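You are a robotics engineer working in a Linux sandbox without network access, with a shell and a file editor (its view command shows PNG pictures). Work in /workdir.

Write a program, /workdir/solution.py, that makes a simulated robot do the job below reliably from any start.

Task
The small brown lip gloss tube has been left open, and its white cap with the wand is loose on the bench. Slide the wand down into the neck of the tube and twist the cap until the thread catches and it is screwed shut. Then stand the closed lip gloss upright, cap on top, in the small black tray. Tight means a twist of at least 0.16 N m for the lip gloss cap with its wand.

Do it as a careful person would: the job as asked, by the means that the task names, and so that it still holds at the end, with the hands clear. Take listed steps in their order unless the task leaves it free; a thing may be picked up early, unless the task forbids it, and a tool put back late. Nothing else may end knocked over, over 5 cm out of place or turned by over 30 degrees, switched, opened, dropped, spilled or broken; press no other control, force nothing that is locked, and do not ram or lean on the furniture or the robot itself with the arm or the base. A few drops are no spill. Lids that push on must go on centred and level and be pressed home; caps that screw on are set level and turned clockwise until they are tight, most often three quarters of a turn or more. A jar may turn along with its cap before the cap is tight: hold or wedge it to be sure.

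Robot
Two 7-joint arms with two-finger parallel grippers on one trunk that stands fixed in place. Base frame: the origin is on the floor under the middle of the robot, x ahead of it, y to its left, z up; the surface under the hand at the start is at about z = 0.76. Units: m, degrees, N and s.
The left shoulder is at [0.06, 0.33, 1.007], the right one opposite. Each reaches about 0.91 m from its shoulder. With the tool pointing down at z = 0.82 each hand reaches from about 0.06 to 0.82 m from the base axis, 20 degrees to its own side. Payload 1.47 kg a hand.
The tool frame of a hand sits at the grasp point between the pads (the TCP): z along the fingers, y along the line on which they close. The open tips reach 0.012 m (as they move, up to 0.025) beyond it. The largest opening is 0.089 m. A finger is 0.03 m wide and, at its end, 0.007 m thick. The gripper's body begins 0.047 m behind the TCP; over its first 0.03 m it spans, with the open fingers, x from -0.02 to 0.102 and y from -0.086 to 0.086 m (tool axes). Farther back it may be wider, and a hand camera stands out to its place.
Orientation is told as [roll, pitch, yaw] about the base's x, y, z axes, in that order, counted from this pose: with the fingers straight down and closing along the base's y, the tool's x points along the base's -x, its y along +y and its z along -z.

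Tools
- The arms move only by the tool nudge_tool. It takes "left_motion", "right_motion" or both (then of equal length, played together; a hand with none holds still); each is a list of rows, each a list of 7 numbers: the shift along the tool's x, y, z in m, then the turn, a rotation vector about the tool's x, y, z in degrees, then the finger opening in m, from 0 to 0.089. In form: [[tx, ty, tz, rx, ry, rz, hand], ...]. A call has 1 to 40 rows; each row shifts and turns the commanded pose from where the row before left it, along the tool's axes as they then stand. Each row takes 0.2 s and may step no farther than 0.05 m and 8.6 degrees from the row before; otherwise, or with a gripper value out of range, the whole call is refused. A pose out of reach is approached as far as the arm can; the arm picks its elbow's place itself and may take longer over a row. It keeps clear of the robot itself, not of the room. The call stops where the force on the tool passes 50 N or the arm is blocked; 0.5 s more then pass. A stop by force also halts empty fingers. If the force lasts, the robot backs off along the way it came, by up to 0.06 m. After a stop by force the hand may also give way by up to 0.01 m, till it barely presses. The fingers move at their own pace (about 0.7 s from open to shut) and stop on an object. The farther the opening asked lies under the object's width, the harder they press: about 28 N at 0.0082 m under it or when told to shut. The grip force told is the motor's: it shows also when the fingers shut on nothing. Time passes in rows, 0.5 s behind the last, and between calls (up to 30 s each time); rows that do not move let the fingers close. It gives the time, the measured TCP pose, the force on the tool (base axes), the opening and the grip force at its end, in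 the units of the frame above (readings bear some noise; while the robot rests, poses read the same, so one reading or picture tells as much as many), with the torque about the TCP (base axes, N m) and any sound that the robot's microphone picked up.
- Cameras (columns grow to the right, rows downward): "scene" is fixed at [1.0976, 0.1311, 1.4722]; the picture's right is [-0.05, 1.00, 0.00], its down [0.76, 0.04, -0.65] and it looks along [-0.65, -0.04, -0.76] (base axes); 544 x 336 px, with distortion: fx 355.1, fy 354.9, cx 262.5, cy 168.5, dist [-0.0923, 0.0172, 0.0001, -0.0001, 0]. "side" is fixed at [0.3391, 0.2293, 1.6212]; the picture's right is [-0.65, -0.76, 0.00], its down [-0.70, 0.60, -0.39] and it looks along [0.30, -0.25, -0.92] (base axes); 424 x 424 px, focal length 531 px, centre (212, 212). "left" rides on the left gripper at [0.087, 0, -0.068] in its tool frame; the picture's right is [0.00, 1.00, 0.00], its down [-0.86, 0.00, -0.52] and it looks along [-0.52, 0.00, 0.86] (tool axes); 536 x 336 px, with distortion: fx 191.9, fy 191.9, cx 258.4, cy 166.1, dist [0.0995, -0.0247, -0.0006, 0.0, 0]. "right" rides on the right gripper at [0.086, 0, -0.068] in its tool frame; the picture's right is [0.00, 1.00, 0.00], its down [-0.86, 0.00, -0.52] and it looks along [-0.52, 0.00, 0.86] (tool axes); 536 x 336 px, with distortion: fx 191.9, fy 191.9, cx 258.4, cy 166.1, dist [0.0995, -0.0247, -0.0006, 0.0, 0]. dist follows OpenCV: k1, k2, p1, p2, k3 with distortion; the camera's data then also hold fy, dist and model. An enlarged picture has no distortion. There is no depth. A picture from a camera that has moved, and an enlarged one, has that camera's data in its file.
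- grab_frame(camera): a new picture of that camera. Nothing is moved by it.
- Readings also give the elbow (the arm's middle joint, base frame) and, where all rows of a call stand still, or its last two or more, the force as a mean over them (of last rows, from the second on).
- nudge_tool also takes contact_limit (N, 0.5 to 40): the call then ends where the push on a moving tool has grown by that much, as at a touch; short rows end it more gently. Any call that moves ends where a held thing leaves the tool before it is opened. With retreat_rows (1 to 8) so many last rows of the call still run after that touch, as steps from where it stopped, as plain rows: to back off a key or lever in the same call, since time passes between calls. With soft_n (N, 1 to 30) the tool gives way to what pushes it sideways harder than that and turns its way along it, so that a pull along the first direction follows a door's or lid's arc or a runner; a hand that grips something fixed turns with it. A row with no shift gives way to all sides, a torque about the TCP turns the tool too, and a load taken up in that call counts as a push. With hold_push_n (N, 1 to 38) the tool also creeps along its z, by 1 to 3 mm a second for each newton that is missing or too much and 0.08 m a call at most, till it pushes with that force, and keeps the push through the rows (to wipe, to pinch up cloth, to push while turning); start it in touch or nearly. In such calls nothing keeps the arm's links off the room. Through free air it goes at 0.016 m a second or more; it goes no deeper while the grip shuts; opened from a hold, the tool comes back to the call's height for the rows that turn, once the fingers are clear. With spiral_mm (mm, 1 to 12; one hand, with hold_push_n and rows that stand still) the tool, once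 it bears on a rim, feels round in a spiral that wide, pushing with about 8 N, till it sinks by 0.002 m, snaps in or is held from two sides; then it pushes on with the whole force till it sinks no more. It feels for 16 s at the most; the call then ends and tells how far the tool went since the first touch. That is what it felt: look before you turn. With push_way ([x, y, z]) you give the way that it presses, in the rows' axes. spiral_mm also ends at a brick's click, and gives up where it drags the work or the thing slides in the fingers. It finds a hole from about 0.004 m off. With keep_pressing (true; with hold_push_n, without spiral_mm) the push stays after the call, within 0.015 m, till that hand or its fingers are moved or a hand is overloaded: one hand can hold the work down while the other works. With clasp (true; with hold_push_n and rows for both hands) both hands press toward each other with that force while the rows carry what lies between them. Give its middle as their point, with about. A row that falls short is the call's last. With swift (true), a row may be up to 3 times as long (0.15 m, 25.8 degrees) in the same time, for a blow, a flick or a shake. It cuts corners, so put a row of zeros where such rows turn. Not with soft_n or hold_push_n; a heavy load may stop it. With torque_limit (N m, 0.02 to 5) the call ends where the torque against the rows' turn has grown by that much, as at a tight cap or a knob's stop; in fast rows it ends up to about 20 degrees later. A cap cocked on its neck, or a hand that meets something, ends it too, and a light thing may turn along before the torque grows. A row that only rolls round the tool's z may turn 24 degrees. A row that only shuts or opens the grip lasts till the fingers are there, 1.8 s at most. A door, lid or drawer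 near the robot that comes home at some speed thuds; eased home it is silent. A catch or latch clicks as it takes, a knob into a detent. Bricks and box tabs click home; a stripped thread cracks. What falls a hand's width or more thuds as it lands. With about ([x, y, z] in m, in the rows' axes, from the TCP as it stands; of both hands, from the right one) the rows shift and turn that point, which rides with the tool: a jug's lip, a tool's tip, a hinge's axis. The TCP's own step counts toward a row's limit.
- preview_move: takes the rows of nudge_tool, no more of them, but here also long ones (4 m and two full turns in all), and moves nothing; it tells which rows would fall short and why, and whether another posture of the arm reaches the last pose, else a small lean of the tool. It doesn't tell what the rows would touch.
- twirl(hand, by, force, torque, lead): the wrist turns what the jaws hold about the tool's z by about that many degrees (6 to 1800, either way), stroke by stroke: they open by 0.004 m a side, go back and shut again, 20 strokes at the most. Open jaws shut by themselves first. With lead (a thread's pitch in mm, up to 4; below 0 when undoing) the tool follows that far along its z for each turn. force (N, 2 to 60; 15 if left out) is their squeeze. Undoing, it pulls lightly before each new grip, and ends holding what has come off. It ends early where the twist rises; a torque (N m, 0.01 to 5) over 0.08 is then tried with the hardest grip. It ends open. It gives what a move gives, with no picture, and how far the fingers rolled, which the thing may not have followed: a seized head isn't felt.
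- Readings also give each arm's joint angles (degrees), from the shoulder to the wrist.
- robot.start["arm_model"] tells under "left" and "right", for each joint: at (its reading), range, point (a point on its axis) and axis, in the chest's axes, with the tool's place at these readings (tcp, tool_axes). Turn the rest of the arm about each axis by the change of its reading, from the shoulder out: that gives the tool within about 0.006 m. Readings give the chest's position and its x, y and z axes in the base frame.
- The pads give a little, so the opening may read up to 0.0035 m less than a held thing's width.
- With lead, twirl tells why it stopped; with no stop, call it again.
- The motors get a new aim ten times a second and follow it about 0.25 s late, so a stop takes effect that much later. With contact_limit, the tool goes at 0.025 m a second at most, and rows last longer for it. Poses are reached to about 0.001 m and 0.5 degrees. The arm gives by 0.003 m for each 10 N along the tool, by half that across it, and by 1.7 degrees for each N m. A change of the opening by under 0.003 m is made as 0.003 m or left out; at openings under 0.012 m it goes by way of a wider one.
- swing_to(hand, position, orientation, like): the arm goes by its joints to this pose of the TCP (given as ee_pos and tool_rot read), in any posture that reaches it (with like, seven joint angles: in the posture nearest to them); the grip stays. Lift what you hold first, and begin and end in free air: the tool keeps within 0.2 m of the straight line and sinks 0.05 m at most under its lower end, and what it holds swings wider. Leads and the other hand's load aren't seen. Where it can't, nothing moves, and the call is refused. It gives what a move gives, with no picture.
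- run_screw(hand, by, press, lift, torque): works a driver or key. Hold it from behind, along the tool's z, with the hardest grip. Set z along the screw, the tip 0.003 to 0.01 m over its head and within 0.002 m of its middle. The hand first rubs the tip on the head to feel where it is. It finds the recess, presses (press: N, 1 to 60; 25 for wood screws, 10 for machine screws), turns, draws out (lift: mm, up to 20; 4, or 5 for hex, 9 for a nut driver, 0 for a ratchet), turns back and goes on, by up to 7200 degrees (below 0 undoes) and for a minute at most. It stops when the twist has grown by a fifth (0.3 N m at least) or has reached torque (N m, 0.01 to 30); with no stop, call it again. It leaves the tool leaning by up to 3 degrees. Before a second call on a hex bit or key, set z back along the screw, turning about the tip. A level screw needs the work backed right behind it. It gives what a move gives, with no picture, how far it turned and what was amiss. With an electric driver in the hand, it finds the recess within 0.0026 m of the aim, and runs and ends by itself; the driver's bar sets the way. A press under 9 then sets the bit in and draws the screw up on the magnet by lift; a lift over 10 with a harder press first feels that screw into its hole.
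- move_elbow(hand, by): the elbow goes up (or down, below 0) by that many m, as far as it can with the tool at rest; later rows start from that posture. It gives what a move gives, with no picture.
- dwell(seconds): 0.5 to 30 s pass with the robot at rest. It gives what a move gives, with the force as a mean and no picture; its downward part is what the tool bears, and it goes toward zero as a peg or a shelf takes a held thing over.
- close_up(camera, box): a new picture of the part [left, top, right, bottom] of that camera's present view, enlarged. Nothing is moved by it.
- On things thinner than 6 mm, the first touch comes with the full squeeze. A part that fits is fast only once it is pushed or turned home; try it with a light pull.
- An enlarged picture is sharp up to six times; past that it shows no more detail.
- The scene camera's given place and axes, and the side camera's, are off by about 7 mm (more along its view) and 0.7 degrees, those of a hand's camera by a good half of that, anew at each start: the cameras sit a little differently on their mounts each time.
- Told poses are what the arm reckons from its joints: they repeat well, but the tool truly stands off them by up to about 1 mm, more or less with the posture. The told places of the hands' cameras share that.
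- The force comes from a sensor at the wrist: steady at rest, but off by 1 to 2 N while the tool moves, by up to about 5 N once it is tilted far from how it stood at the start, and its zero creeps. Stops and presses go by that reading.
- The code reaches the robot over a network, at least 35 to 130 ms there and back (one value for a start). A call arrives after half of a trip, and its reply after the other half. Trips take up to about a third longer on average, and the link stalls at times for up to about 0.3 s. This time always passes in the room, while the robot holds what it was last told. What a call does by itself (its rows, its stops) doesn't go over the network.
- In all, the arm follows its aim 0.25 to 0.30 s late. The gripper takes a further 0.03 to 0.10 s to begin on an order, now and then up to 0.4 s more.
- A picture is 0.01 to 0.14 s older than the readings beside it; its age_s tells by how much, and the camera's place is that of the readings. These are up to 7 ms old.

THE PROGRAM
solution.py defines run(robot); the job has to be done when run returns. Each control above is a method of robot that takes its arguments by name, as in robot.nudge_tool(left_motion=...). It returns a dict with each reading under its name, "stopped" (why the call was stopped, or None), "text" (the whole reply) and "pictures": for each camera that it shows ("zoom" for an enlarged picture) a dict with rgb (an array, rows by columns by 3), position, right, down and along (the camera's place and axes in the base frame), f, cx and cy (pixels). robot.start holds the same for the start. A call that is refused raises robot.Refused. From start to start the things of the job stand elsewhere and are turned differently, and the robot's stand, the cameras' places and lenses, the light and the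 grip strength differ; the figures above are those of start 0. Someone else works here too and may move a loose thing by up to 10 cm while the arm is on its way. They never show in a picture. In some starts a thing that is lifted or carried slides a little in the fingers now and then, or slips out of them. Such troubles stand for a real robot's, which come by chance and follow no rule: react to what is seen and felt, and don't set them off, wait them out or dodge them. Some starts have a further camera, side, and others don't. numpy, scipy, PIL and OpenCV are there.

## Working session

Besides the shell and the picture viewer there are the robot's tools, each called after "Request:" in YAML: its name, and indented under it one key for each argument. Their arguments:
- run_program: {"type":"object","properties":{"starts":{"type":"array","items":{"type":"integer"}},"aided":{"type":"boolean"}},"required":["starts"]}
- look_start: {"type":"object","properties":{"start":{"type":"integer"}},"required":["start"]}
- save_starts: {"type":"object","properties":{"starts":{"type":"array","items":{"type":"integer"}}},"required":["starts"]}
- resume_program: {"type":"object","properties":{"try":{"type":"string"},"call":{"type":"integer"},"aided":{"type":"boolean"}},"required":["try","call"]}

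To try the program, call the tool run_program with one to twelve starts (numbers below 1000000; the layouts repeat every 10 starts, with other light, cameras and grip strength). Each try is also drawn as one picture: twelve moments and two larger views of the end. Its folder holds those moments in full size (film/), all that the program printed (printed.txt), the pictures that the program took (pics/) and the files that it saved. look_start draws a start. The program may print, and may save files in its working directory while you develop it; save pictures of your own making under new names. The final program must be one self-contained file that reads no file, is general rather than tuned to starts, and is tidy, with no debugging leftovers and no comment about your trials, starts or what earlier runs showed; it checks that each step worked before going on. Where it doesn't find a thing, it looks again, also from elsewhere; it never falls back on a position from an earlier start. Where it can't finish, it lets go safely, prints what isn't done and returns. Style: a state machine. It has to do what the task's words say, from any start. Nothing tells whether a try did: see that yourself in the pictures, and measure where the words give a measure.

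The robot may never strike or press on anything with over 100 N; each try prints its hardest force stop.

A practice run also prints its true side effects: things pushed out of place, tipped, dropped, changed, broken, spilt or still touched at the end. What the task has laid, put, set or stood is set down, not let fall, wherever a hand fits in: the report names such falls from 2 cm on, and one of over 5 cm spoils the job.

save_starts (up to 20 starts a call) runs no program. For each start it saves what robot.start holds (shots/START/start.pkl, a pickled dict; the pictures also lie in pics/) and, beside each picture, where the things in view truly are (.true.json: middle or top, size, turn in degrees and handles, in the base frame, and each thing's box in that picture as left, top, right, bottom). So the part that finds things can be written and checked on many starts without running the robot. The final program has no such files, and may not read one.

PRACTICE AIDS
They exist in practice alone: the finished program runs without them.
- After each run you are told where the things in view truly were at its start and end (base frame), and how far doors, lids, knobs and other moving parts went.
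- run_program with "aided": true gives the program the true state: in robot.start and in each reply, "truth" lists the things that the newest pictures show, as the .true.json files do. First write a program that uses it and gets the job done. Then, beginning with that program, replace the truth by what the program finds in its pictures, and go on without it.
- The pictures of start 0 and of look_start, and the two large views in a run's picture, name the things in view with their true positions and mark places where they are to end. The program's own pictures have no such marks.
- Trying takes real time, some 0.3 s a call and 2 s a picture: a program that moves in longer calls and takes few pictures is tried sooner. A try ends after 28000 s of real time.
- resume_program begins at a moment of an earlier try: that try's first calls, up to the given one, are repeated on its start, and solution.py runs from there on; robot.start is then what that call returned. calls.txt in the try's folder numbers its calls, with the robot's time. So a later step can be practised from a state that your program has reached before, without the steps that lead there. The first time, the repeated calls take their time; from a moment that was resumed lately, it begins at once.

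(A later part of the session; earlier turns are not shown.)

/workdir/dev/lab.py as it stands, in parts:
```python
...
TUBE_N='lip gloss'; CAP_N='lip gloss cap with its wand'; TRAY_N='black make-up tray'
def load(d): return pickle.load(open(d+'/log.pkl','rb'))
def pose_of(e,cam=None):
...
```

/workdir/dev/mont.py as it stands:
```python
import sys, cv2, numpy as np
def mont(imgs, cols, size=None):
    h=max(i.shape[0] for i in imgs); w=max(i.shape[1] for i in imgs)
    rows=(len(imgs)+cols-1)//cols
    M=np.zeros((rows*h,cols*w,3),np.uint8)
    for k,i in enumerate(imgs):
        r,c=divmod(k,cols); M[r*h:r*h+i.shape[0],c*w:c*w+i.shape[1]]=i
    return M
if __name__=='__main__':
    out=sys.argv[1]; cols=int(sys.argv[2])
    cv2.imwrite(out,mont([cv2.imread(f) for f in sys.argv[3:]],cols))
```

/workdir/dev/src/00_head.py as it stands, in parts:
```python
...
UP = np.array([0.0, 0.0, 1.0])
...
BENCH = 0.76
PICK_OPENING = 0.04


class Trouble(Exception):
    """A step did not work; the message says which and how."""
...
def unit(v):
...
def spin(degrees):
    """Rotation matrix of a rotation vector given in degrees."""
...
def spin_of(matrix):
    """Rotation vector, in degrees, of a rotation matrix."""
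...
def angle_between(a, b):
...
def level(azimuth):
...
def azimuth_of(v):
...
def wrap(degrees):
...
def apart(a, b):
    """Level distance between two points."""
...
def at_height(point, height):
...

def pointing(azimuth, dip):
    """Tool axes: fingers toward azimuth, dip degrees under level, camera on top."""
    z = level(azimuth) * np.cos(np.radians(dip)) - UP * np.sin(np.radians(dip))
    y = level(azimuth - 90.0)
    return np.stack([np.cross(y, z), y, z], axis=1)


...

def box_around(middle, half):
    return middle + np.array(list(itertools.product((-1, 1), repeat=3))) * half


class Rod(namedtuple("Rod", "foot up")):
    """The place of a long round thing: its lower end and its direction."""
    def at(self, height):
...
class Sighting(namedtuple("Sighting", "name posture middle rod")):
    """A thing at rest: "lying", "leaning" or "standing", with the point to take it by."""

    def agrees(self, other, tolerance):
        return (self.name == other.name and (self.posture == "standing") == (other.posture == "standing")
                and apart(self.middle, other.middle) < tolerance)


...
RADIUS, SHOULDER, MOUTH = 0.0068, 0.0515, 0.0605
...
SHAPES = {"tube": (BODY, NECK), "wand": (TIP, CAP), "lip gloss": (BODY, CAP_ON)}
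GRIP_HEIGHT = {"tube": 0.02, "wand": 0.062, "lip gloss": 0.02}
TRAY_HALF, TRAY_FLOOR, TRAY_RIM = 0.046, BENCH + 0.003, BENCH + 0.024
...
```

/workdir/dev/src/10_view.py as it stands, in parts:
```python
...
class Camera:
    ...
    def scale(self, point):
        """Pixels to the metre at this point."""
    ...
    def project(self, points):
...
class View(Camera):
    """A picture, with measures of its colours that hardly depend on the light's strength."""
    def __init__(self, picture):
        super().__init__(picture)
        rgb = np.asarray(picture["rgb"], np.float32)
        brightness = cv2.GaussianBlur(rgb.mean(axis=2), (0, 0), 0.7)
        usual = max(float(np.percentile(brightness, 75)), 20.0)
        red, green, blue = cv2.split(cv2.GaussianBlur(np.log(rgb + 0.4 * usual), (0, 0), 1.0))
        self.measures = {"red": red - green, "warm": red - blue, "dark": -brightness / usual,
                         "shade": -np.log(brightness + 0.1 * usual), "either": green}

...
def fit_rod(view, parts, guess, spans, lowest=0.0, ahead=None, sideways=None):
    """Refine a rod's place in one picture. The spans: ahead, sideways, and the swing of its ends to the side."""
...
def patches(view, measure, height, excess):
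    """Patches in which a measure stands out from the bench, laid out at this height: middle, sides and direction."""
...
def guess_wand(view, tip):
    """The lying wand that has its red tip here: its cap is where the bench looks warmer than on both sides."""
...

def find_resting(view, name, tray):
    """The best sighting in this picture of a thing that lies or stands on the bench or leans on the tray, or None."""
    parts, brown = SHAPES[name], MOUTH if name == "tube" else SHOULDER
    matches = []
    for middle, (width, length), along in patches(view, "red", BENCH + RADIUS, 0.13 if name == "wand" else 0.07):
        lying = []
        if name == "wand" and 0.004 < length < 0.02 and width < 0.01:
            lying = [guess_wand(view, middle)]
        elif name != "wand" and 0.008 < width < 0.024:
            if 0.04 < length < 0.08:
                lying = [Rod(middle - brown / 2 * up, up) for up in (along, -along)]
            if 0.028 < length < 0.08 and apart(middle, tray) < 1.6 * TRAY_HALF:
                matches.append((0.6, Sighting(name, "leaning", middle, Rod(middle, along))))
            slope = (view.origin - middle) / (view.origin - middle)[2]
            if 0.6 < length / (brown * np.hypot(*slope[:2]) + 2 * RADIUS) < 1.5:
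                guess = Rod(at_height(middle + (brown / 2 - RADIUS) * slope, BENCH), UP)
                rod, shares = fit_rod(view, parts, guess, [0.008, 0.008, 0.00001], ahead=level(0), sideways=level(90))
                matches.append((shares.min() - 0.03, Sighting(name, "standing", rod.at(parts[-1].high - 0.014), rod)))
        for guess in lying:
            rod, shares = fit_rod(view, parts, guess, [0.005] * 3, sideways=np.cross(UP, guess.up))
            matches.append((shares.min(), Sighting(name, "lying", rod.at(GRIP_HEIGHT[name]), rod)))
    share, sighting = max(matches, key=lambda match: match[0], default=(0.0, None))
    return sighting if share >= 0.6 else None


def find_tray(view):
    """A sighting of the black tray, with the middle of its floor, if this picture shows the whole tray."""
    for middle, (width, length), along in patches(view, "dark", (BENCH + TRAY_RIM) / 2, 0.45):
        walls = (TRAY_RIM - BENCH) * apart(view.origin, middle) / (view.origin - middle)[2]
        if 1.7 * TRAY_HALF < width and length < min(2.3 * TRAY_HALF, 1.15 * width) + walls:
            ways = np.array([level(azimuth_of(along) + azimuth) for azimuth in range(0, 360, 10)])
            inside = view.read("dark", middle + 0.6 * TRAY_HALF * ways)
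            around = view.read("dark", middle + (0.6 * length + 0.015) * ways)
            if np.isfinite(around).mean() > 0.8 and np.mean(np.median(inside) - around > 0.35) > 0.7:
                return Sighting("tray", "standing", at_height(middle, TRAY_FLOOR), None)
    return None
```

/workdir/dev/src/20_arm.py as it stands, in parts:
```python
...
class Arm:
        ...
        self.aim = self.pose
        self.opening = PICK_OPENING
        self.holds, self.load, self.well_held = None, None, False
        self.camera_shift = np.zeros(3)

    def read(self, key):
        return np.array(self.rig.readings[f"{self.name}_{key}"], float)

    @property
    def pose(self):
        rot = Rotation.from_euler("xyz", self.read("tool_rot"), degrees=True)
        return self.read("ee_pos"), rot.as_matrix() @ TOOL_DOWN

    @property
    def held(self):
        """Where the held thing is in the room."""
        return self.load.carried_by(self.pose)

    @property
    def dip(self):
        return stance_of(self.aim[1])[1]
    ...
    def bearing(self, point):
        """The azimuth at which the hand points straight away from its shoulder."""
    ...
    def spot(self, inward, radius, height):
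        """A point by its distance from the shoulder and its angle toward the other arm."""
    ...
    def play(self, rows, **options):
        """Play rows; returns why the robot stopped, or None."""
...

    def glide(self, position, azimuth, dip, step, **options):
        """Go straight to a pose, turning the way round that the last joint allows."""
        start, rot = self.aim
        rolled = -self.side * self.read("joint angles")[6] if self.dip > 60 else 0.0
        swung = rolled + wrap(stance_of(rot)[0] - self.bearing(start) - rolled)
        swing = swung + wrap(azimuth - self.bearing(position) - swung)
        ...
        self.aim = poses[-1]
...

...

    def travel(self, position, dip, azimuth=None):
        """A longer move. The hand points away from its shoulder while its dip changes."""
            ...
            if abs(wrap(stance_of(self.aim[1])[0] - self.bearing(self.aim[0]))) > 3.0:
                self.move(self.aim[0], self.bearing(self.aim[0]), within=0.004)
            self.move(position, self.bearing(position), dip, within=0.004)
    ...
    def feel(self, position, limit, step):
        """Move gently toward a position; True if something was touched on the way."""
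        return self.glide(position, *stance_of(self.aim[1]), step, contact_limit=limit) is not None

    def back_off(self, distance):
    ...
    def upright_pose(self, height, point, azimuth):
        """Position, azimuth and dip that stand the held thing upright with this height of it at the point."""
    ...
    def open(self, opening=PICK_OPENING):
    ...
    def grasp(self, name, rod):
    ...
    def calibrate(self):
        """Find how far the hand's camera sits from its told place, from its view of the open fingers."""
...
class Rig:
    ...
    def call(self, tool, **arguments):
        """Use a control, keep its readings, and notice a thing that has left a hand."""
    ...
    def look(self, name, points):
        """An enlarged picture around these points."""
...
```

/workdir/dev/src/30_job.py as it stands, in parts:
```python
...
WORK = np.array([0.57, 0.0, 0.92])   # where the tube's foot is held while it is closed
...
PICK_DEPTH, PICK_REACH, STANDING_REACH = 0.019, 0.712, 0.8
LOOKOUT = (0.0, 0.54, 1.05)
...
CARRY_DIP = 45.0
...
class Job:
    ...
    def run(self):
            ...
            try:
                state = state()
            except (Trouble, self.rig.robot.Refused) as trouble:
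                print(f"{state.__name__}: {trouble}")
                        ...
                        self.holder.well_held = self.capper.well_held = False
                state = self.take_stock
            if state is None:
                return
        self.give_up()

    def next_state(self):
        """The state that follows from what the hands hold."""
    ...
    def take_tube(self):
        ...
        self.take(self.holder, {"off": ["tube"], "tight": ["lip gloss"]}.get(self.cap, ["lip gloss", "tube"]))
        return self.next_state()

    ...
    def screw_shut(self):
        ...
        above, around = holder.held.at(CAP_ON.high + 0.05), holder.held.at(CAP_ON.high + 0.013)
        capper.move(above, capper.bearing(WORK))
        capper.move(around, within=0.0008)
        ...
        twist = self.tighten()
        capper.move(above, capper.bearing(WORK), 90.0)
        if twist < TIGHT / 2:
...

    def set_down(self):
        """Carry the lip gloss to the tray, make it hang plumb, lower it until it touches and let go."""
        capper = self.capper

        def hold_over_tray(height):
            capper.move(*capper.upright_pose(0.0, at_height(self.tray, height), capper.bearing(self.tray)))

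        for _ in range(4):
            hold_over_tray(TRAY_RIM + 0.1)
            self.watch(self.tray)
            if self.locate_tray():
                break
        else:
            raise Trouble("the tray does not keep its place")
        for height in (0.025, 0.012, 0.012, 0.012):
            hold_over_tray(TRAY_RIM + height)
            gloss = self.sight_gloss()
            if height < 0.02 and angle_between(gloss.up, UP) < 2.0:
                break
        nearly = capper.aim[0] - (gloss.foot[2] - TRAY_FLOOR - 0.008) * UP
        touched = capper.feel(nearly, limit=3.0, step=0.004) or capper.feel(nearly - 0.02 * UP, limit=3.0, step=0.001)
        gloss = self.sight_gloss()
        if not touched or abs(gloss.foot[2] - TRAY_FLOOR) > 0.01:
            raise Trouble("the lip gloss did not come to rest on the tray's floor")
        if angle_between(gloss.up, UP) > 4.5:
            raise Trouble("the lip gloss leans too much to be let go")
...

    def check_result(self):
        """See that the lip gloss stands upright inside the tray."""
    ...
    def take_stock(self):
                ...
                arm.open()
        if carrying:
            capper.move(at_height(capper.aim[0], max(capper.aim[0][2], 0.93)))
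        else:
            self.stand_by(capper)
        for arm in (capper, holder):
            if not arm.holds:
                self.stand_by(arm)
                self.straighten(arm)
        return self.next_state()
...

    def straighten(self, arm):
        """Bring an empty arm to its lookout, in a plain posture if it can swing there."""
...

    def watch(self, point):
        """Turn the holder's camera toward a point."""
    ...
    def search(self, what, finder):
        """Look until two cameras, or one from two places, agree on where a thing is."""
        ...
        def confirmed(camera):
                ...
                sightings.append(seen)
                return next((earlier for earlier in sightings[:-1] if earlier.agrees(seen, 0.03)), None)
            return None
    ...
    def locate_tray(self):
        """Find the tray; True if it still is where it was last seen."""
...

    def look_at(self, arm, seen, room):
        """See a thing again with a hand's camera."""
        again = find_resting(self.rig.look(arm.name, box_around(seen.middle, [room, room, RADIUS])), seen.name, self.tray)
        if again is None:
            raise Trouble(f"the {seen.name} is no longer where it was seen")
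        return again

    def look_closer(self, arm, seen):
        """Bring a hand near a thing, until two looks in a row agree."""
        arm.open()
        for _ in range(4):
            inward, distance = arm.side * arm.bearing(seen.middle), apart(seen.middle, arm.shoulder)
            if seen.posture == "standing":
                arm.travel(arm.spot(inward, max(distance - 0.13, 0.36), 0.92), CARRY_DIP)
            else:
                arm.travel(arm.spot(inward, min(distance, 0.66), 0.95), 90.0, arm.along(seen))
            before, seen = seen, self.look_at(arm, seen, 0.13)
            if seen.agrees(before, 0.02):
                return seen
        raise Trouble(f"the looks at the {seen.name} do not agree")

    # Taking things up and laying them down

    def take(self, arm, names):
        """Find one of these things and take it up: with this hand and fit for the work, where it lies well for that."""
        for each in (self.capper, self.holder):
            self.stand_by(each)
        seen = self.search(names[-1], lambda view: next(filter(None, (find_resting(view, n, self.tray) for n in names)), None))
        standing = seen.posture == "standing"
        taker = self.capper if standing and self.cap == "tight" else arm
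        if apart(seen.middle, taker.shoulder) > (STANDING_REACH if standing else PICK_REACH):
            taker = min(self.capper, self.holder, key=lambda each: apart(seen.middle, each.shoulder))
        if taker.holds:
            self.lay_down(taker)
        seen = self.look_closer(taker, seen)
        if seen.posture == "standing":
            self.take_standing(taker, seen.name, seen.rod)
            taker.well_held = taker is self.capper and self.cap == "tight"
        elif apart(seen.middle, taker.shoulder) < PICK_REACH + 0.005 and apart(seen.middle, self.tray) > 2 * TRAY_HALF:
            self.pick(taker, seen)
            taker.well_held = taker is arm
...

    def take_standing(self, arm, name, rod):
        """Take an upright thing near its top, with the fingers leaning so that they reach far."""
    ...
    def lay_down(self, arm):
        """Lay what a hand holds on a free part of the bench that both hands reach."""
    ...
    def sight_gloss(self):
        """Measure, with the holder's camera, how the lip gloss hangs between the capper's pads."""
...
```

View /workdir/dev/m.png

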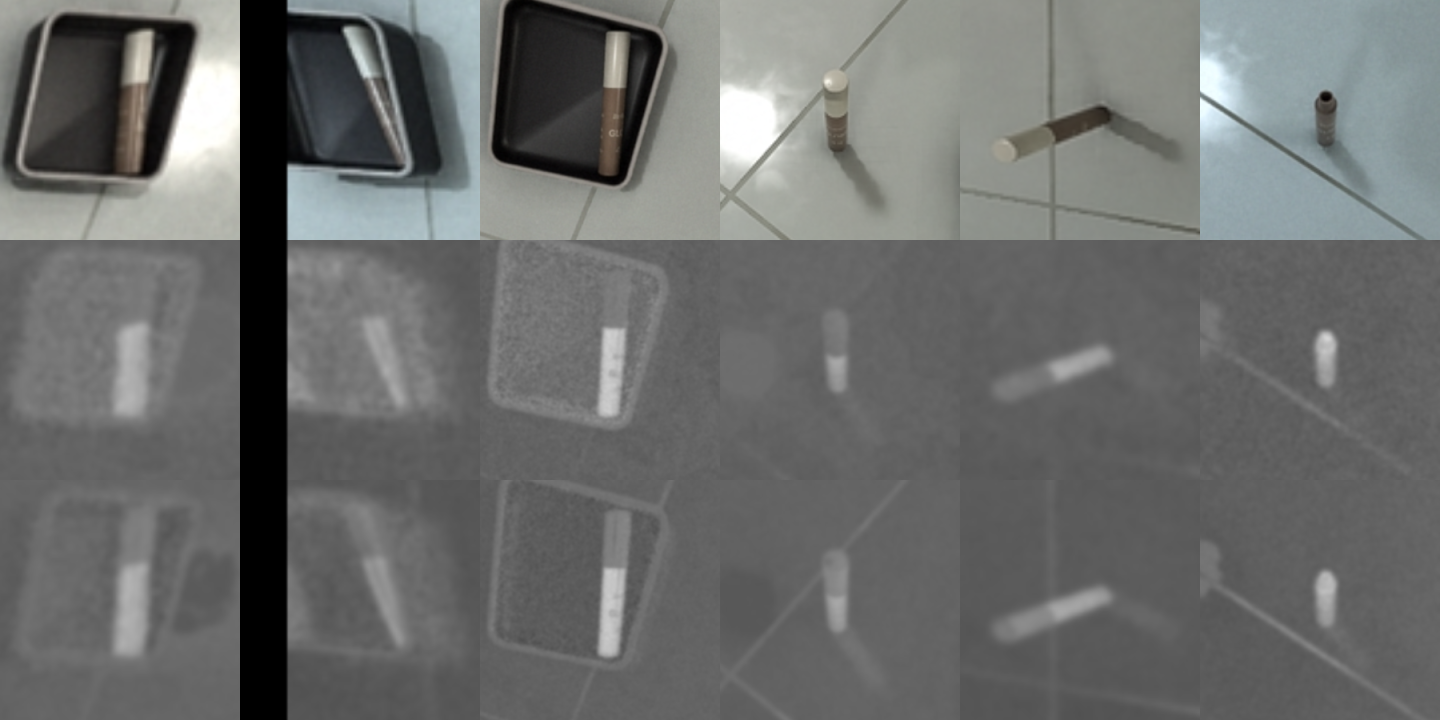

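```bash
cd /workdir && cp -r dev/src dev/src_v2 && python3 - <<'E'
import re
def sub(path, old, new, count=1):
    s=open(path).read(); assert s.count(old)>=1,(path,old[:60]); open(path,'w').write(s.replace(old,new,count))
H='dev/src/00_head.py'; V='dev/src/10_view.py'; A='dev/src/20_arm.py'; J='dev/src/30_job.py'
s=open(H).read()
a=s.index('def pointing'); b=s.index('def box_around')
s=s[:a]+'''def pointing(azimuth, dip, bank=0.0):
    """Tool axes: fingers toward azimuth, dip degrees under level, camera on top, and all banked about the azimuth."""
    z = level(azimuth) * np.cos(np.radians(dip)) - UP * np.sin(np.radians(dip))
    y = level(azimuth - 90.0)
    return spin(bank * level(azimuth)) @ np.stack([np.cross(y, z), y, z], axis=1)


def stance_of(rot):
    """The azimuth, dip and bank of these tool axes."""
    _, y, z = rot.T
    azimuth = azimuth_of(y) + 90.0
    dip, bank = np.degrees([np.arctan2(z @ np.cross(level(azimuth), y), z @ level(azimuth)), np.arcsin(-y[2])])
    return azimuth, float(dip), float(bank)


'''+s[b:]
open(H,'w').write(s)

sub(V,'''        red, green, blue = cv2.split(cv2.GaussianBlur(np.log(rgb + 0.4 * usual), (0, 0), 1.0))
''','''        white = np.maximum(np.percentile(rgb, 75, axis=(0, 1)), 20.0).astype(np.float32)
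        red, green, blue = cv2.split(cv2.GaussianBlur(np.log(rgb / white + 0.4), (0, 0), 1.0))
''')
s=open(V).read()
a=s.index('def find_resting'); b=s.index('def find_tray')
s=s[:a]+'''def guess_resting(view, name, tray):
    """Ways in which a thing may rest that would explain the picture's red or brown patches."""
    if name == "wand":
        for middle, (width, length), _ in patches(view, "red", BENCH + RADIUS, 0.13):
            if 0.004 < length < 0.02 and width < 0.01:
                yield "lying", guess_wand(view, middle)
        return
    brown = MOUTH if name == "tube" else SHOULDER
    for excess in (0.055, 0.085):
        for middle, (width, length), along in patches(view, "red", BENCH + RADIUS, excess):
            if 0.008 < width < 0.024:
                if 0.04 < length < 0.08:
                    yield from (("lying", Rod(middle - brown / 2 * up, up)) for up in (along, -along))
                if 0.028 < length < 0.08 and apart(middle, tray) < 1.6 * TRAY_HALF:
                    yield "leaning", Rod(middle, along)
                slope = (view.origin - middle) / (view.origin - middle)[2]
                if 0.4 < length / (brown * np.hypot(*slope[:2]) + 2 * RADIUS) < 1.5:
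                    yield "standing", Rod(at_height(middle + (brown / 2 - RADIUS) * slope, BENCH), UP)


def find_resting(view, name, tray):
    """The best sighting in this picture of a thing that lies or stands on the bench or leans on the tray, or None."""
    parts, matches = SHAPES[name], []
    for posture, rod in guess_resting(view, name, tray):
        if posture == "lying":
            rod, shares = fit_rod(view, parts, rod, [0.005] * 3, sideways=np.cross(UP, rod.up))
            matches.append((shares.min(), Sighting(name, posture, rod.at(GRIP_HEIGHT[name]), rod)))
        elif posture == "standing":
            hidden = 0.02 if apart(rod.foot, tray) < 1.6 * TRAY_HALF else 0.0
            rod, shares = fit_rod(view, parts, rod, [0.012, 0.012, 0.00001], hidden, level(0), level(90))
            matches.append((shares.min() - 0.05, Sighting(name, posture, rod.at(parts[-1].high - 0.014), rod)))
        else:
            matches.append((0.6, Sighting(name, posture, rod.foot, rod)))
    share, sighting = max(matches, key=lambda match: match[0], default=(0.0, None))
    return sighting if share >= 0.6 else None


'''+s[b:]
open(V,'w').write(s)
E
cat > dev/evalfind.py <<'E'
exec(open('dev/lab.py').read())
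import time
from collections import Counter
C=Counter(); t0=time.time()
for d in sorted(sum((glob.glob(p) for p in sys.argv[1:]),[])):
    try: log=load(d)
    except Exception: continue
    for i,e in enumerate(log):
        st,tag=e['tag'].split(':')
        if st not in('take_tube','take_wand') or tag not in('search','look_closer','pick','grab','take'): continue
        T=e['truth']
        if TUBE_N not in T or CAP_N not in T: continue
        tm,cm=np.array(T[TUBE_N]['middle']),np.array(T[CAP_N]['middle']); tray=np.array(T[TRAY_N]['top']) if TRAY_N in T else np.zeros(3)
        shut=np.linalg.norm(tm-cm)<0.025
        name='wand' if st=='take_wand' else 'lip gloss' if shut else 'tube'
        true=cm if name=='wand' else tm
        v=View(e['pic'])
        if e['cam'] in e['shift']: v.origin+=pose_of(e)[1]@e['shift'][e['cam']]
        p=v.project(true); inview=(p>0.04*v.scale(true)).all() and (p<v.size-0.04*v.scale(true)).all()
        s=find_resting(v,name,tray)
        tp='standing' if true[2]>0.785 else 'lying' if true[2]<0.773 else 'leaning'
        if s is None: r='miss' if inview else 'out'
        elif apart(s.middle,true)>0.045: r='FALSE'
        elif (s.posture=='standing')!=(tp=='standing'): r='POSTURE'
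        else: r='ok'
        C[name,tp,tag,r]+=1
        if r in('FALSE','POSTURE') or (r=='miss' and name!='wand'): print(d[5:],i,tag,e['cam'],name,tp,r,true,None if s is None else (s.posture,s.middle),round(v.scale(true)))
for k in sorted(C): print(k,C[k])
print(time.time()-t0)
E
python3 dev/evalfind.py 'runs/019*' 'runs/020*' 'runs/025*'
```

```text
Traceback (most recent call last):
  File "/workdir/dev/evalfind.py", line 13, in <module>
    tm,cm=np.array(T[TUBE_N]['middle']),np.array(T[CAP_N]['middle']); tray=np.array(T[TRAY_N]['top']) if TRAY_N in T else np.zeros(3)
                   ~~~~~~~~~^^^^^^^^^^
KeyError: 'middle'
```

```bash
cd /workdir && python3 - <<'E'
exec(open('dev/lab.py').read())
print(load('runs/025_start22')[107]['truth'])
E
```

```text
{'lip gloss': {'name': 'lip gloss', 'centre': [0.719, 0.065, 0.771], 'size': [0.014, 0.014, 0.061], 'yaw': -83.0, 'tilt': 90, 'foot_top_z': [0.762, 0.78]}, 'black make-up tray': {'name': 'black make-up tray', 'top': [0.73, 0.092, 0.763], 'size': [0.08, 0.08], 'yaw': 177.0}, 'lip gloss cap with its wand': {'name': 'lip gloss cap with its wand', 'centre': [0.732, 0.067, 0.771], 'size': [0.014, 0.014, 0.074], 'yaw': 97.0, 'tilt': 90, 'foot_top_z': [0.762, 0.779]}}
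```

```bash
cd /workdir && sed -i "s/\['middle'\]/['centre']/g" dev/evalfind.py && python3 dev/evalfind.py 'runs/019*' 'runs/020*' 'runs/025*'
```

```text
020_start3 47 search left tube standing miss [0.63 0.3  0.79] None 593
020_start3 48 search left tube standing miss [0.63 0.3  0.79] None 1143
020_start3 50 search left tube standing miss [0.63 0.3  0.79] None 1142
020_start3 51 search left tube standing miss [0.63 0.3  0.79] None 1182
020_start3 150 search left tube standing miss [0.63 0.3  0.79] None 1004
020_start3 151 search left tube standing miss [0.63 0.3  0.79] None 1005
020_start3 156 search left tube standing miss [0.63 0.3  0.79] None 1040
020_start3 157 search left tube standing miss [0.63 0.3  0.79] None 1044
020_start3 169 search left tube standing miss [0.63 0.3  0.79] None 593
020_start3 170 search left tube standing miss [0.63 0.3  0.79] None 1141
020_start3 172 search left tube standing miss [0.63 0.3  0.79] None 1141
020_start3 173 search left tube standing miss [0.63 0.3  0.79] None 1181
020_start3 213 search left tube standing miss [0.63 0.3  0.79] None 592
020_start3 214 search left tube standing miss [0.63 0.3  0.79] None 1140
020_start3 216 search left tube standing miss [0.63 0.3  0.79] None 1140
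020_start3 217 search left tube standing miss [0.63 0.3  0.79] None 1180
020_start3 315 search left tube standing miss [0.63 0.3  0.79] None 522
020_start3 316 search left tube standing miss [0.63 0.3  0.79] None 1007
020_start3 317 search left tube standing miss [0.63 0.3  0.79] None 1007
020_start3 322 search left tube standing miss [0.63 0.3  0.79] None 1042
020_start3 323 search left tube standing miss [0.63 0.3  0.79] None 1046
020_start3 335 search left tube standing miss [0.63 0.3  0.79] None 593
020_start3 336 search left tube standing miss [0.63 0.3  0.79] None 1143
020_start3 338 search left tube standing miss [0.63 0.3  0.79] None 1143
020_start3 339 search left tube standing miss [0.63 0.3  0.79] None 1183
020_start3 379 search left tube standing miss [0.63 0.3  0.79] None 591
020_start3 380 search left tube standing miss [0.63 0.3  0.79] None 1139
020_start3 382 search left tube standing miss [0.63 0.3  0.79] None 1139
020_start3 383 search left tube standing miss [0.63 0.3  0.79] None 1179
020_start3 481 search left tube standing miss [0.63 0.3  0.79] None 522
020_start3 482 search left tube standing miss [0.63 0.3  0.79] None 1006
020_start3 483 search left tube standing miss [0.63 0.3  0.79] None 1006
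020_start3 488 search left tube standing miss [0.63 0.3  0.79] None 1041
020_start3 489 search left tube standing miss [0.63 0.3  0.79] None 1044
020_start3 501 search left tube standing miss [0.63 0.3  0.79] None 593
020_start3 502 search left tube standing miss [0.63 0.3  0.79] None 1142
020_start3 504 search left tube standing miss [0.63 0.3  0.79] None 1142
020_start3 505 search left tube standing miss [0.63 0.3  0.79] None 1182
020_start3 545 search left tube standing miss [0.63 0.3  0.79] None 593
020_start3 546 search left tube standing miss [0.63 0.3  0.79] None 1142
020_start3 548 search left tube standing miss [0.63 0.3  0.79] None 1142
020_start3 549 search left tube standing miss [0.63 0.3  0.79] None 1182
020_start3 647 search left tube standing miss [0.63 0.3  0.79] None 523
020_start3 648 search left tube standing miss [0.63 0.3  0.79] None 1006
020_start3 649 search left tube standing miss [0.63 0.3  0.79] None 1006
020_start3 654 search left tube standing miss [0.63 0.3  0.79] None 1042
020_start3 655 search left tube standing miss [0.63 0.3  0.79] None 1045
020_start3 667 search left tube standing miss [0.63 0.3  0.79] None 592
020_start3 668 search left tube standing miss [0.63 0.3  0.79] None 1139
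020_start3 670 search left tube standing miss [0.63 0.3  0.79] None 1139
020_start3 671 search left tube standing miss [0.63 0.3  0.79] None 1179
020_start3 711 search left tube standing miss [0.63 0.3  0.79] None 591
020_start3 712 search left tube standing miss [0.63 0.3  0.79] None 1139
020_start3 715 search left tube standing miss [0.63 0.3  0.79] None 1179
020_start3 813 search left tube standing miss [0.63 0.3  0.79] None 522
020_start3 814 search left tube standing miss [0.63 0.3  0.79] None 1005
020_start3 815 search left tube standing miss [0.63 0.3  0.79] None 1006
020_start3 820 search left tube standing miss [0.63 0.3  0.79] None 1041
020_start3 821 search left tube standing miss [0.63 0.3  0.79] None 1045
020_start3 833 search left tube standing miss [0.63 0.3  0.79] None 592
020_start3 834 search left tube standing miss [0.63 0.3  0.79] None 1140
020_start3 836 search left tube standing miss [0.63 0.3  0.79] None 1140
020_start3 837 search left tube standing miss [0.63 0.3  0.79] None 1180
020_start3 877 search left tube standing miss [0.63 0.3  0.79] None 591
020_start3 878 search left tube standing miss [0.63 0.3  0.79] None 1134
020_start3 880 search left tube standing miss [0.63 0.3  0.79] None 1135
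020_start3 881 search left tube standing miss [0.63 0.3  0.79] None 1174
025_start3 73 search right lip gloss standing POSTURE [ 0.58 -0.07  0.79] ('lying', array([ 0.57, -0.05,  0.77])) 558
025_start3 76 search right lip gloss standing POSTURE [ 0.58 -0.07  0.79] ('lying', array([ 0.57, -0.05,  0.77])) 560
025_start3 79 search right lip gloss standing POSTURE [ 0.58 -0.07  0.79] ('lying', array([ 0.57, -0.05,  0.77])) 559
025_start3 82 search right lip gloss standing POSTURE [ 0.58 -0.07  0.79] ('lying', array([ 0.57, -0.05,  0.77])) 559
025_start3 85 search right lip gloss standing POSTURE [ 0.58 -0.07  0.79] ('lying', array([ 0.57, -0.05,  0.77])) 562
025_start3 88 search right lip gloss standing POSTURE [ 0.58 -0.07  0.79] ('lying', array([ 0.57, -0.05,  0.77])) 560
('lip gloss', 'lying', 'look_closer', 'ok') 2
('lip gloss', 'lying', 'search', 'ok') 4
('lip gloss', 'standing', 'look_closer', 'ok') 6
('lip gloss', 'standing', 'search', 'POSTURE') 6
('lip gloss', 'standing', 'search', 'ok') 8
('lip gloss', 'standing', 'search', 'out') 6
('tube', 'lying', 'look_closer', 'ok') 10
('tube', 'lying', 'pick', 'ok') 37
('tube', 'lying', 'pick', 'out') 3
('tube', 'lying', 'search', 'ok') 34
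('tube', 'lying', 'search', 'out') 30
('tube', 'standing', 'look_closer', 'ok') 1
('tube', 'standing', 'pick', 'ok') 6
('tube', 'standing', 'search', 'miss') 67
('tube', 'standing', 'search', 'ok') 125
('tube', 'standing', 'search', 'out') 689
('wand', 'lying', 'look_closer', 'ok') 5
('wand', 'lying', 'pick', 'ok') 23
('wand', 'lying', 'search', 'miss') 9
('wand', 'lying', 'search', 'ok') 18
('wand', 'lying', 'search', 'out') 102
145.5369791984558
```

```bash
cd /workdir && cat > dev/ed.py <<'E'
H='dev/src/00_head.py'; V='dev/src/10_view.py'; A='dev/src/20_arm.py'; J='dev/src/30_job.py'
def sub(path, old, new):
    s=open(path).read(); assert s.count(old)==1,(path,s.count(old),old[:70]); open(path,'w').write(s.replace(old,new))
def between(path, first, after, new):
    s=open(path).read(); a=s.index(first); b=s.index(after,a+1); open(path,'w').write(s[:a]+new+s[b:])
E
python3 - <<'E'
exec(open('dev/ed.py').read())
sub(H,'''PICK_OPENING = 0.04
''','''PICK_OPENING = 0.04
FINGER_TIP = 0.0235   # how far the nearly shut fingers reach beyond the TCP
ARM_LENGTH, WRIST_BACK, WRIST_ASIDE = 0.64, 0.247, 0.076   # the length leaves the elbow a little bent
''')
between(A,'    def glide(','    def travel(','''    def beyond_reach(self, position, fingers):
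        """By how much a position lies beyond the arm's reach, with the fingers pointing this way."""
        hand = position - WRIST_BACK * fingers - self.shoulder
        return np.hypot(hand @ fingers, np.linalg.norm(np.cross(hand, fingers)) - WRIST_ASIDE) - ARM_LENGTH

    def glide(self, position, stance, step, **options):
        """Go straight to a pose, turning the way round that the last joint allows."""
        if self.beyond_reach(position, pointing(*stance)[:, 2]) > 0.004:
            raise Trouble(f"a place is out of the {self.name} hand's reach")
        start, before = self.aim[0], stance_of(self.aim[1])
        rolled = -self.side * self.read("joint angles")[6] if self.dip > 60 else 0.0
        swung = rolled + wrap(before[0] - self.bearing(start) - rolled)
        swing = swung + wrap(stance[0] - self.bearing(position) - swung)
        if abs(swing) > 183.0:
            swing = wrap(swing)
        first = np.r_[start, self.bearing(start) + swung, before[1:]]
        last = np.r_[position, self.bearing(position) + swing, stance[1:]]
        count = 1 + int(max(np.linalg.norm(last[:3] - first[:3]) / step, np.linalg.norm(last[3:] - first[3:]) / 7.0))
        poses = [self.aim] + [(p[:3], pointing(*p[3:])) for p in np.linspace(first, last, count + 1)[1:]]
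        self.aim = poses[-1]
        return self.play([np.r_[r.T @ (q - p), spin_of(r.T @ s)] for (p, r), (q, s) in zip(poses, poses[1:])], **options)

    def move(self, position, *stance, within=0.002):
        """Move through free air, to a new azimuth, dip and bank if given, and check that the tool arrived."""
        stance = (*stance, 0.0)[:3] if stance else stance_of(self.aim[1])
        for _ in range(3):
            stopped = self.glide(position, stance, 0.025)
            if stopped:
                raise Trouble(f"the {self.name} hand was {stopped}")
            off = np.linalg.norm(self.pose[0] - position)
            askew = np.linalg.norm(spin_of(self.pose[1].T @ self.aim[1]))
            if off < within and askew < 1.0:
                return
            self.aim = self.pose
        if off > 0.004 or askew > 2.0:
            raise Trouble(f"the {self.name} hand fell {off * 1000:.0f} mm and {askew:.0f} degrees short")

    def rise(self, height):
        """Go up to this height, unless higher already; once off the bench, draw in as far as the reach demands."""
        if self.aim[0][2] < BENCH + 0.05:
            self.move(at_height(self.aim[0], BENCH + 0.06), within=0.004)
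        if self.aim[0][2] < height - 0.005:
            target, stance = at_height(self.aim[0], height), (stance_of(self.aim[1])[0], 90.0 if self.dip > 60 else self.dip)
            excess = max(self.beyond_reach(target, pointing(*stance)[:, 2]) + 0.005, 0.0)
            self.move(target - excess * level(self.bearing(target)), *stance, within=0.004)

''')
sub(A,'''                self.move(self.aim[0], self.bearing(self.aim[0]), within=0.004)''','''                self.move(self.aim[0], self.bearing(self.aim[0]), self.dip, within=0.004)''')
sub(A,'''self.glide(position, *stance_of(self.aim[1]), step, contact_limit=limit)''','''self.glide(position, stance_of(self.aim[1]), step, contact_limit=limit)''')
sub(H,'''        return (self.name == other.name and (self.posture == "standing") == (other.posture == "standing")
                and apart(self.middle, other.middle) < tolerance)
''','''        return self.name == other.name and apart(self.middle, other.middle) < tolerance
''')
sub(H,'''    def agrees(self''','''    @property
    def stands(self):
        return self.posture == "standing"

    def agrees(self''')

# ---- job
sub(J,'''                state = state()
''','''                following = state()
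                failures[state] = 0
''')
sub(J,'''                state = self.take_stock
            if state is None:
                return
''','''                following = self.take_stock
            if following is None:
                return
            state = following
''')
sub(J,'capper.move(above, capper.bearing(WORK))','capper.move(above, capper.bearing(WORK), 90.0)')
between(J,'    def set_down(','    def check_result(','''    def set_down(self):
        """Carry the lip gloss low to the tray, make it hang plumb, lower it until it touches and let go."""
        capper, low = self.capper, TRAY_RIM + 0.015
        self.watch(self.tray)
        capper.move(at_height(capper.aim[0], capper.aim[0][2] + low - capper.held.foot[2]))
        self.locate_tray()
        for _ in range(6):
            capper.move(*capper.upright_pose(0.0, at_height(self.tray, low), capper.bearing(self.tray)))
            gloss = self.sight_gloss()
            if angle_between(gloss.up, UP) < 2.0 and self.locate_tray():
                break
            self.watch(self.tray)
        nearly = capper.aim[0] - (gloss.foot[2] - TRAY_FLOOR - 0.008) * UP
        touched = capper.feel(nearly, limit=3.0, step=0.004) or capper.feel(nearly - 0.02 * UP, limit=3.0, step=0.001)
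        gloss = self.sight_gloss()
        if not touched or abs(gloss.foot[2] - TRAY_FLOOR) > 0.01:
            raise Trouble("the lip gloss did not come to rest on the tray's floor")
        if angle_between(gloss.up, UP) > 4.5:
            raise Trouble("the lip gloss leans too much to be let go")
        self.placed = gloss
        capper.open(0.03)
        capper.back_off(0.15)
        return self.check_result

''')
between(J,'''        if carrying:
''','''        return self.next_state()''','''        if carrying:
            capper.rise(0.9)
        for arm in (capper, holder):
            if not arm.holds:
                self.straighten(arm)
            elif arm is capper and not carrying:
                self.stand_by(arm)
''')
between(J,'    def straighten(','    def watch(','''    def withdraw(self, arm):
        """Take a hand away from the other hand and from the bench."""
        if apart(arm.aim[0], WORK) < 0.04 and arm.aim[0][2] > WORK[2]:
            if arm.aim[0][2] > WORK[2] + 0.04:
                arm.rise(WORK[2] + 0.145)
            if arm.dip < 60.0:
                arm.back_off(0.06)
        arm.rise(0.9)

    def straighten(self, arm):
        """Bring an empty arm to its lookout, in a plain posture if it can swing there."""
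        self.withdraw(arm)
        if apart(arm.aim[0], WORK) < 0.15 and self.tray is not None:
            self.stand_by(arm)
        try:
            self.rig.call("swing_to", hand=arm.name, position=arm.spot(*LOOKOUT).tolist(),
                          orientation=[0.0, 15.0, 180.0], like=[0.0, 0.0, 0.0, 108.0, 0.0, 57.0, 0.0])
        except self.rig.robot.Refused:
            pass
        self.stand_by(arm)

    def stand_by(self, arm):
        """Draw a hand back to its own side: level if it holds something, else looking at the bench."""
        self.withdraw(arm)
        if arm.holds:
            arm.travel(arm.spot(0.0, 0.57, 0.97), 0.0)
        else:
            arm.travel(arm.spot(*LOOKOUT), 75.0)

''')
sub(J,'earlier.agrees(seen, 0.03)','earlier.agrees(seen, 0.035)')
between(J,'    def look_at(','    def take_standing(','''    def look_at(self, arm, seen, room):
        """A new sighting of a thing with a hand's camera, or None."""
        return find_resting(self.rig.look(arm.name, box_around(seen.middle, [room, room, RADIUS])), seen.name, self.tray)

    def look_again(self, arm, seen, tolerance):
        """A better sighting of a thing that is still expected in its place."""
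        again = self.look_at(arm, seen, 0.06 + tolerance)
        if again is None or again.stands or not again.agrees(seen, tolerance):
            raise Trouble(f"the {seen.name} is no longer where it was seen")
        return again

    def look_closer(self, arm, seen):
        """Bring a hand near a thing, above or aslant, until two sightings in a row agree."""
        arm.open()
        aslant = seen.stands
        for _ in range(5):
            inward, distance = arm.side * arm.bearing(seen.middle), apart(seen.middle, arm.shoulder)
            if aslant:
                arm.travel(arm.spot(inward, max(distance - 0.13, 0.36), 0.92), CARRY_DIP)
            else:
                arm.travel(arm.spot(inward, min(distance, 0.66), 0.95), 90.0, arm.along(seen))
            again = self.look_at(arm, seen, 0.13)
            if again and again.agrees(seen, 0.02) and again.stands == seen.stands:
                return again
            seen, aslant = again or seen, again.stands if again else not aslant
        raise Trouble(f"the {seen.name} is not to be made out from near")

    # Taking things up and laying them down

    def lies_well(self, arm, seen):
        """Whether this hand can take a thing from straight above, with room for its fingers."""
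        return (seen.posture == "lying" and apart(seen.middle, arm.shoulder) < PICK_REACH
                and apart(seen.middle, self.tray) > 2 * TRAY_HALF)

    def take(self, arm, names):
        """Find one of these things and take it up: with this hand and fit for the work, where it lies well for that."""
        for each in (self.capper, self.holder):
            self.stand_by(each)
        seen = self.search(names[-1], lambda view: next(filter(None, (find_resting(view, n, self.tray) for n in names)), None))
        taker = self.capper if seen.stands and self.cap == "tight" else arm
        if apart(seen.middle, taker.shoulder) > (STANDING_REACH if seen.stands else PICK_REACH + 0.01):
            taker = min(self.capper, self.holder, key=lambda each: apart(seen.middle, each.shoulder))
        if taker.holds:
            self.lay_down(taker)
        seen = self.look_closer(taker, seen)
        if seen.stands:
            self.take_standing(taker, seen.name, seen.rod)
            taker.well_held = taker is self.capper and self.cap == "tight"
        elif self.lies_well(taker, seen):
            self.pick(taker, seen)
            taker.well_held = taker is arm
        else:
            self.grab(taker, seen)
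            taker.well_held = False
        taker.rise(0.9)

    def pick(self, arm, seen):
        """Take a lying thing from above with the tool's x along it, looking again on the way down."""
        arm.travel(seen.middle + 0.063 * UP, 90.0, arm.along(seen))
        arm.calibrate()
        seen = self.look_again(arm, seen, 0.02)
        arm.move(seen.middle + 0.058 * UP, arm.along(seen), 90.0, within=0.001)
        if arm.feel(seen.middle + PICK_DEPTH * UP, limit=8.0, step=0.005):
            raise Trouble(f"the {arm.name} hand met something beside the {seen.name}")
        seen = self.look_again(arm, seen, 0.008)
        position, rot = arm.pose
        middle = seen.middle - (seen.middle - position) @ rot[:, 1] * rot[:, 1]
        arm.grasp(seen.name, Rod(middle - GRIP_HEIGHT[seen.name] * rot[:, 0], rot[:, 0]))

    def grab(self, arm, seen):
        """Take an ill placed thing anyhow: with the fingers close together, and leaning outward if it lies far."""
        outward = level(arm.bearing(seen.middle))
        leans = (unit(lean * outward - UP) for lean in np.arange(0.0, 0.5, 0.04))
        fingers = next((z for z in leans if arm.beyond_reach(seen.middle + 0.08 * UP + 0.012 * outward, z) < 0), -UP)

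        def pose_over(seen, height):
            across = unit(np.cross(fingers, level(arm.along(seen, either_way=True))))
            rot = np.stack([np.cross(across, fingers), across, fingers], axis=1)
            return at_height(seen.middle, height) - (FINGER_TIP - RADIUS * height_share) * fingers, *stance_of(rot)

''')
E
grep -n "arm.move(\|capper.move(\|holder.move(" dev/src/30_job.py | cut -c1-150
```

```text
91:        capper.move(WORK + 0.07 * UP - 0.12 * level(azimuth), azimuth, 0.0)
93:            holder.move(*holder.upright_pose(0.0, WORK, holder.side * HOLDER_AZIMUTH))
106:        capper.move(at_height(capper.aim[0], over[0][2]))
107:        capper.move(*over)
113:            capper.move(*capper.upright_pose(0.0, tube.at(MOUTH + gap), azimuth))
133:        capper.move(at_height(capper.aim[0], WORK[2] + 0.15))
136:        capper.move(above, capper.bearing(WORK), 90.0)
137:        capper.move(around, within=0.0008)
142:        capper.move(above, capper.bearing(WORK), 90.0)
146:            capper.move(around)
159:        capper.move(wand.at(GRIP_HEIGHT["wand"]) - 0.014 * capper.aim[1][:, 2])
178:        capper.move(at_height(capper.aim[0], capper.aim[0][2] + low - capper.held.foot[2]))
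181:            capper.move(*capper.upright_pose(0.0, at_height(self.tray, low), capper.bearing(self.tray)))
373:        arm.move(seen.middle + 0.058 * UP, arm.along(seen), 90.0, within=0.001)
398:        arm.move(middle - 0.008 * fingers, within=0.001)
410:        arm.move(at_height(spot, 0.84), 0.0, np.clip(arm.upright_dip + 90.0, 80.0, 105.0))
476:            capper.move(capper.aim[0], capper.bearing(WORK) + 36.0, 90.0)
```

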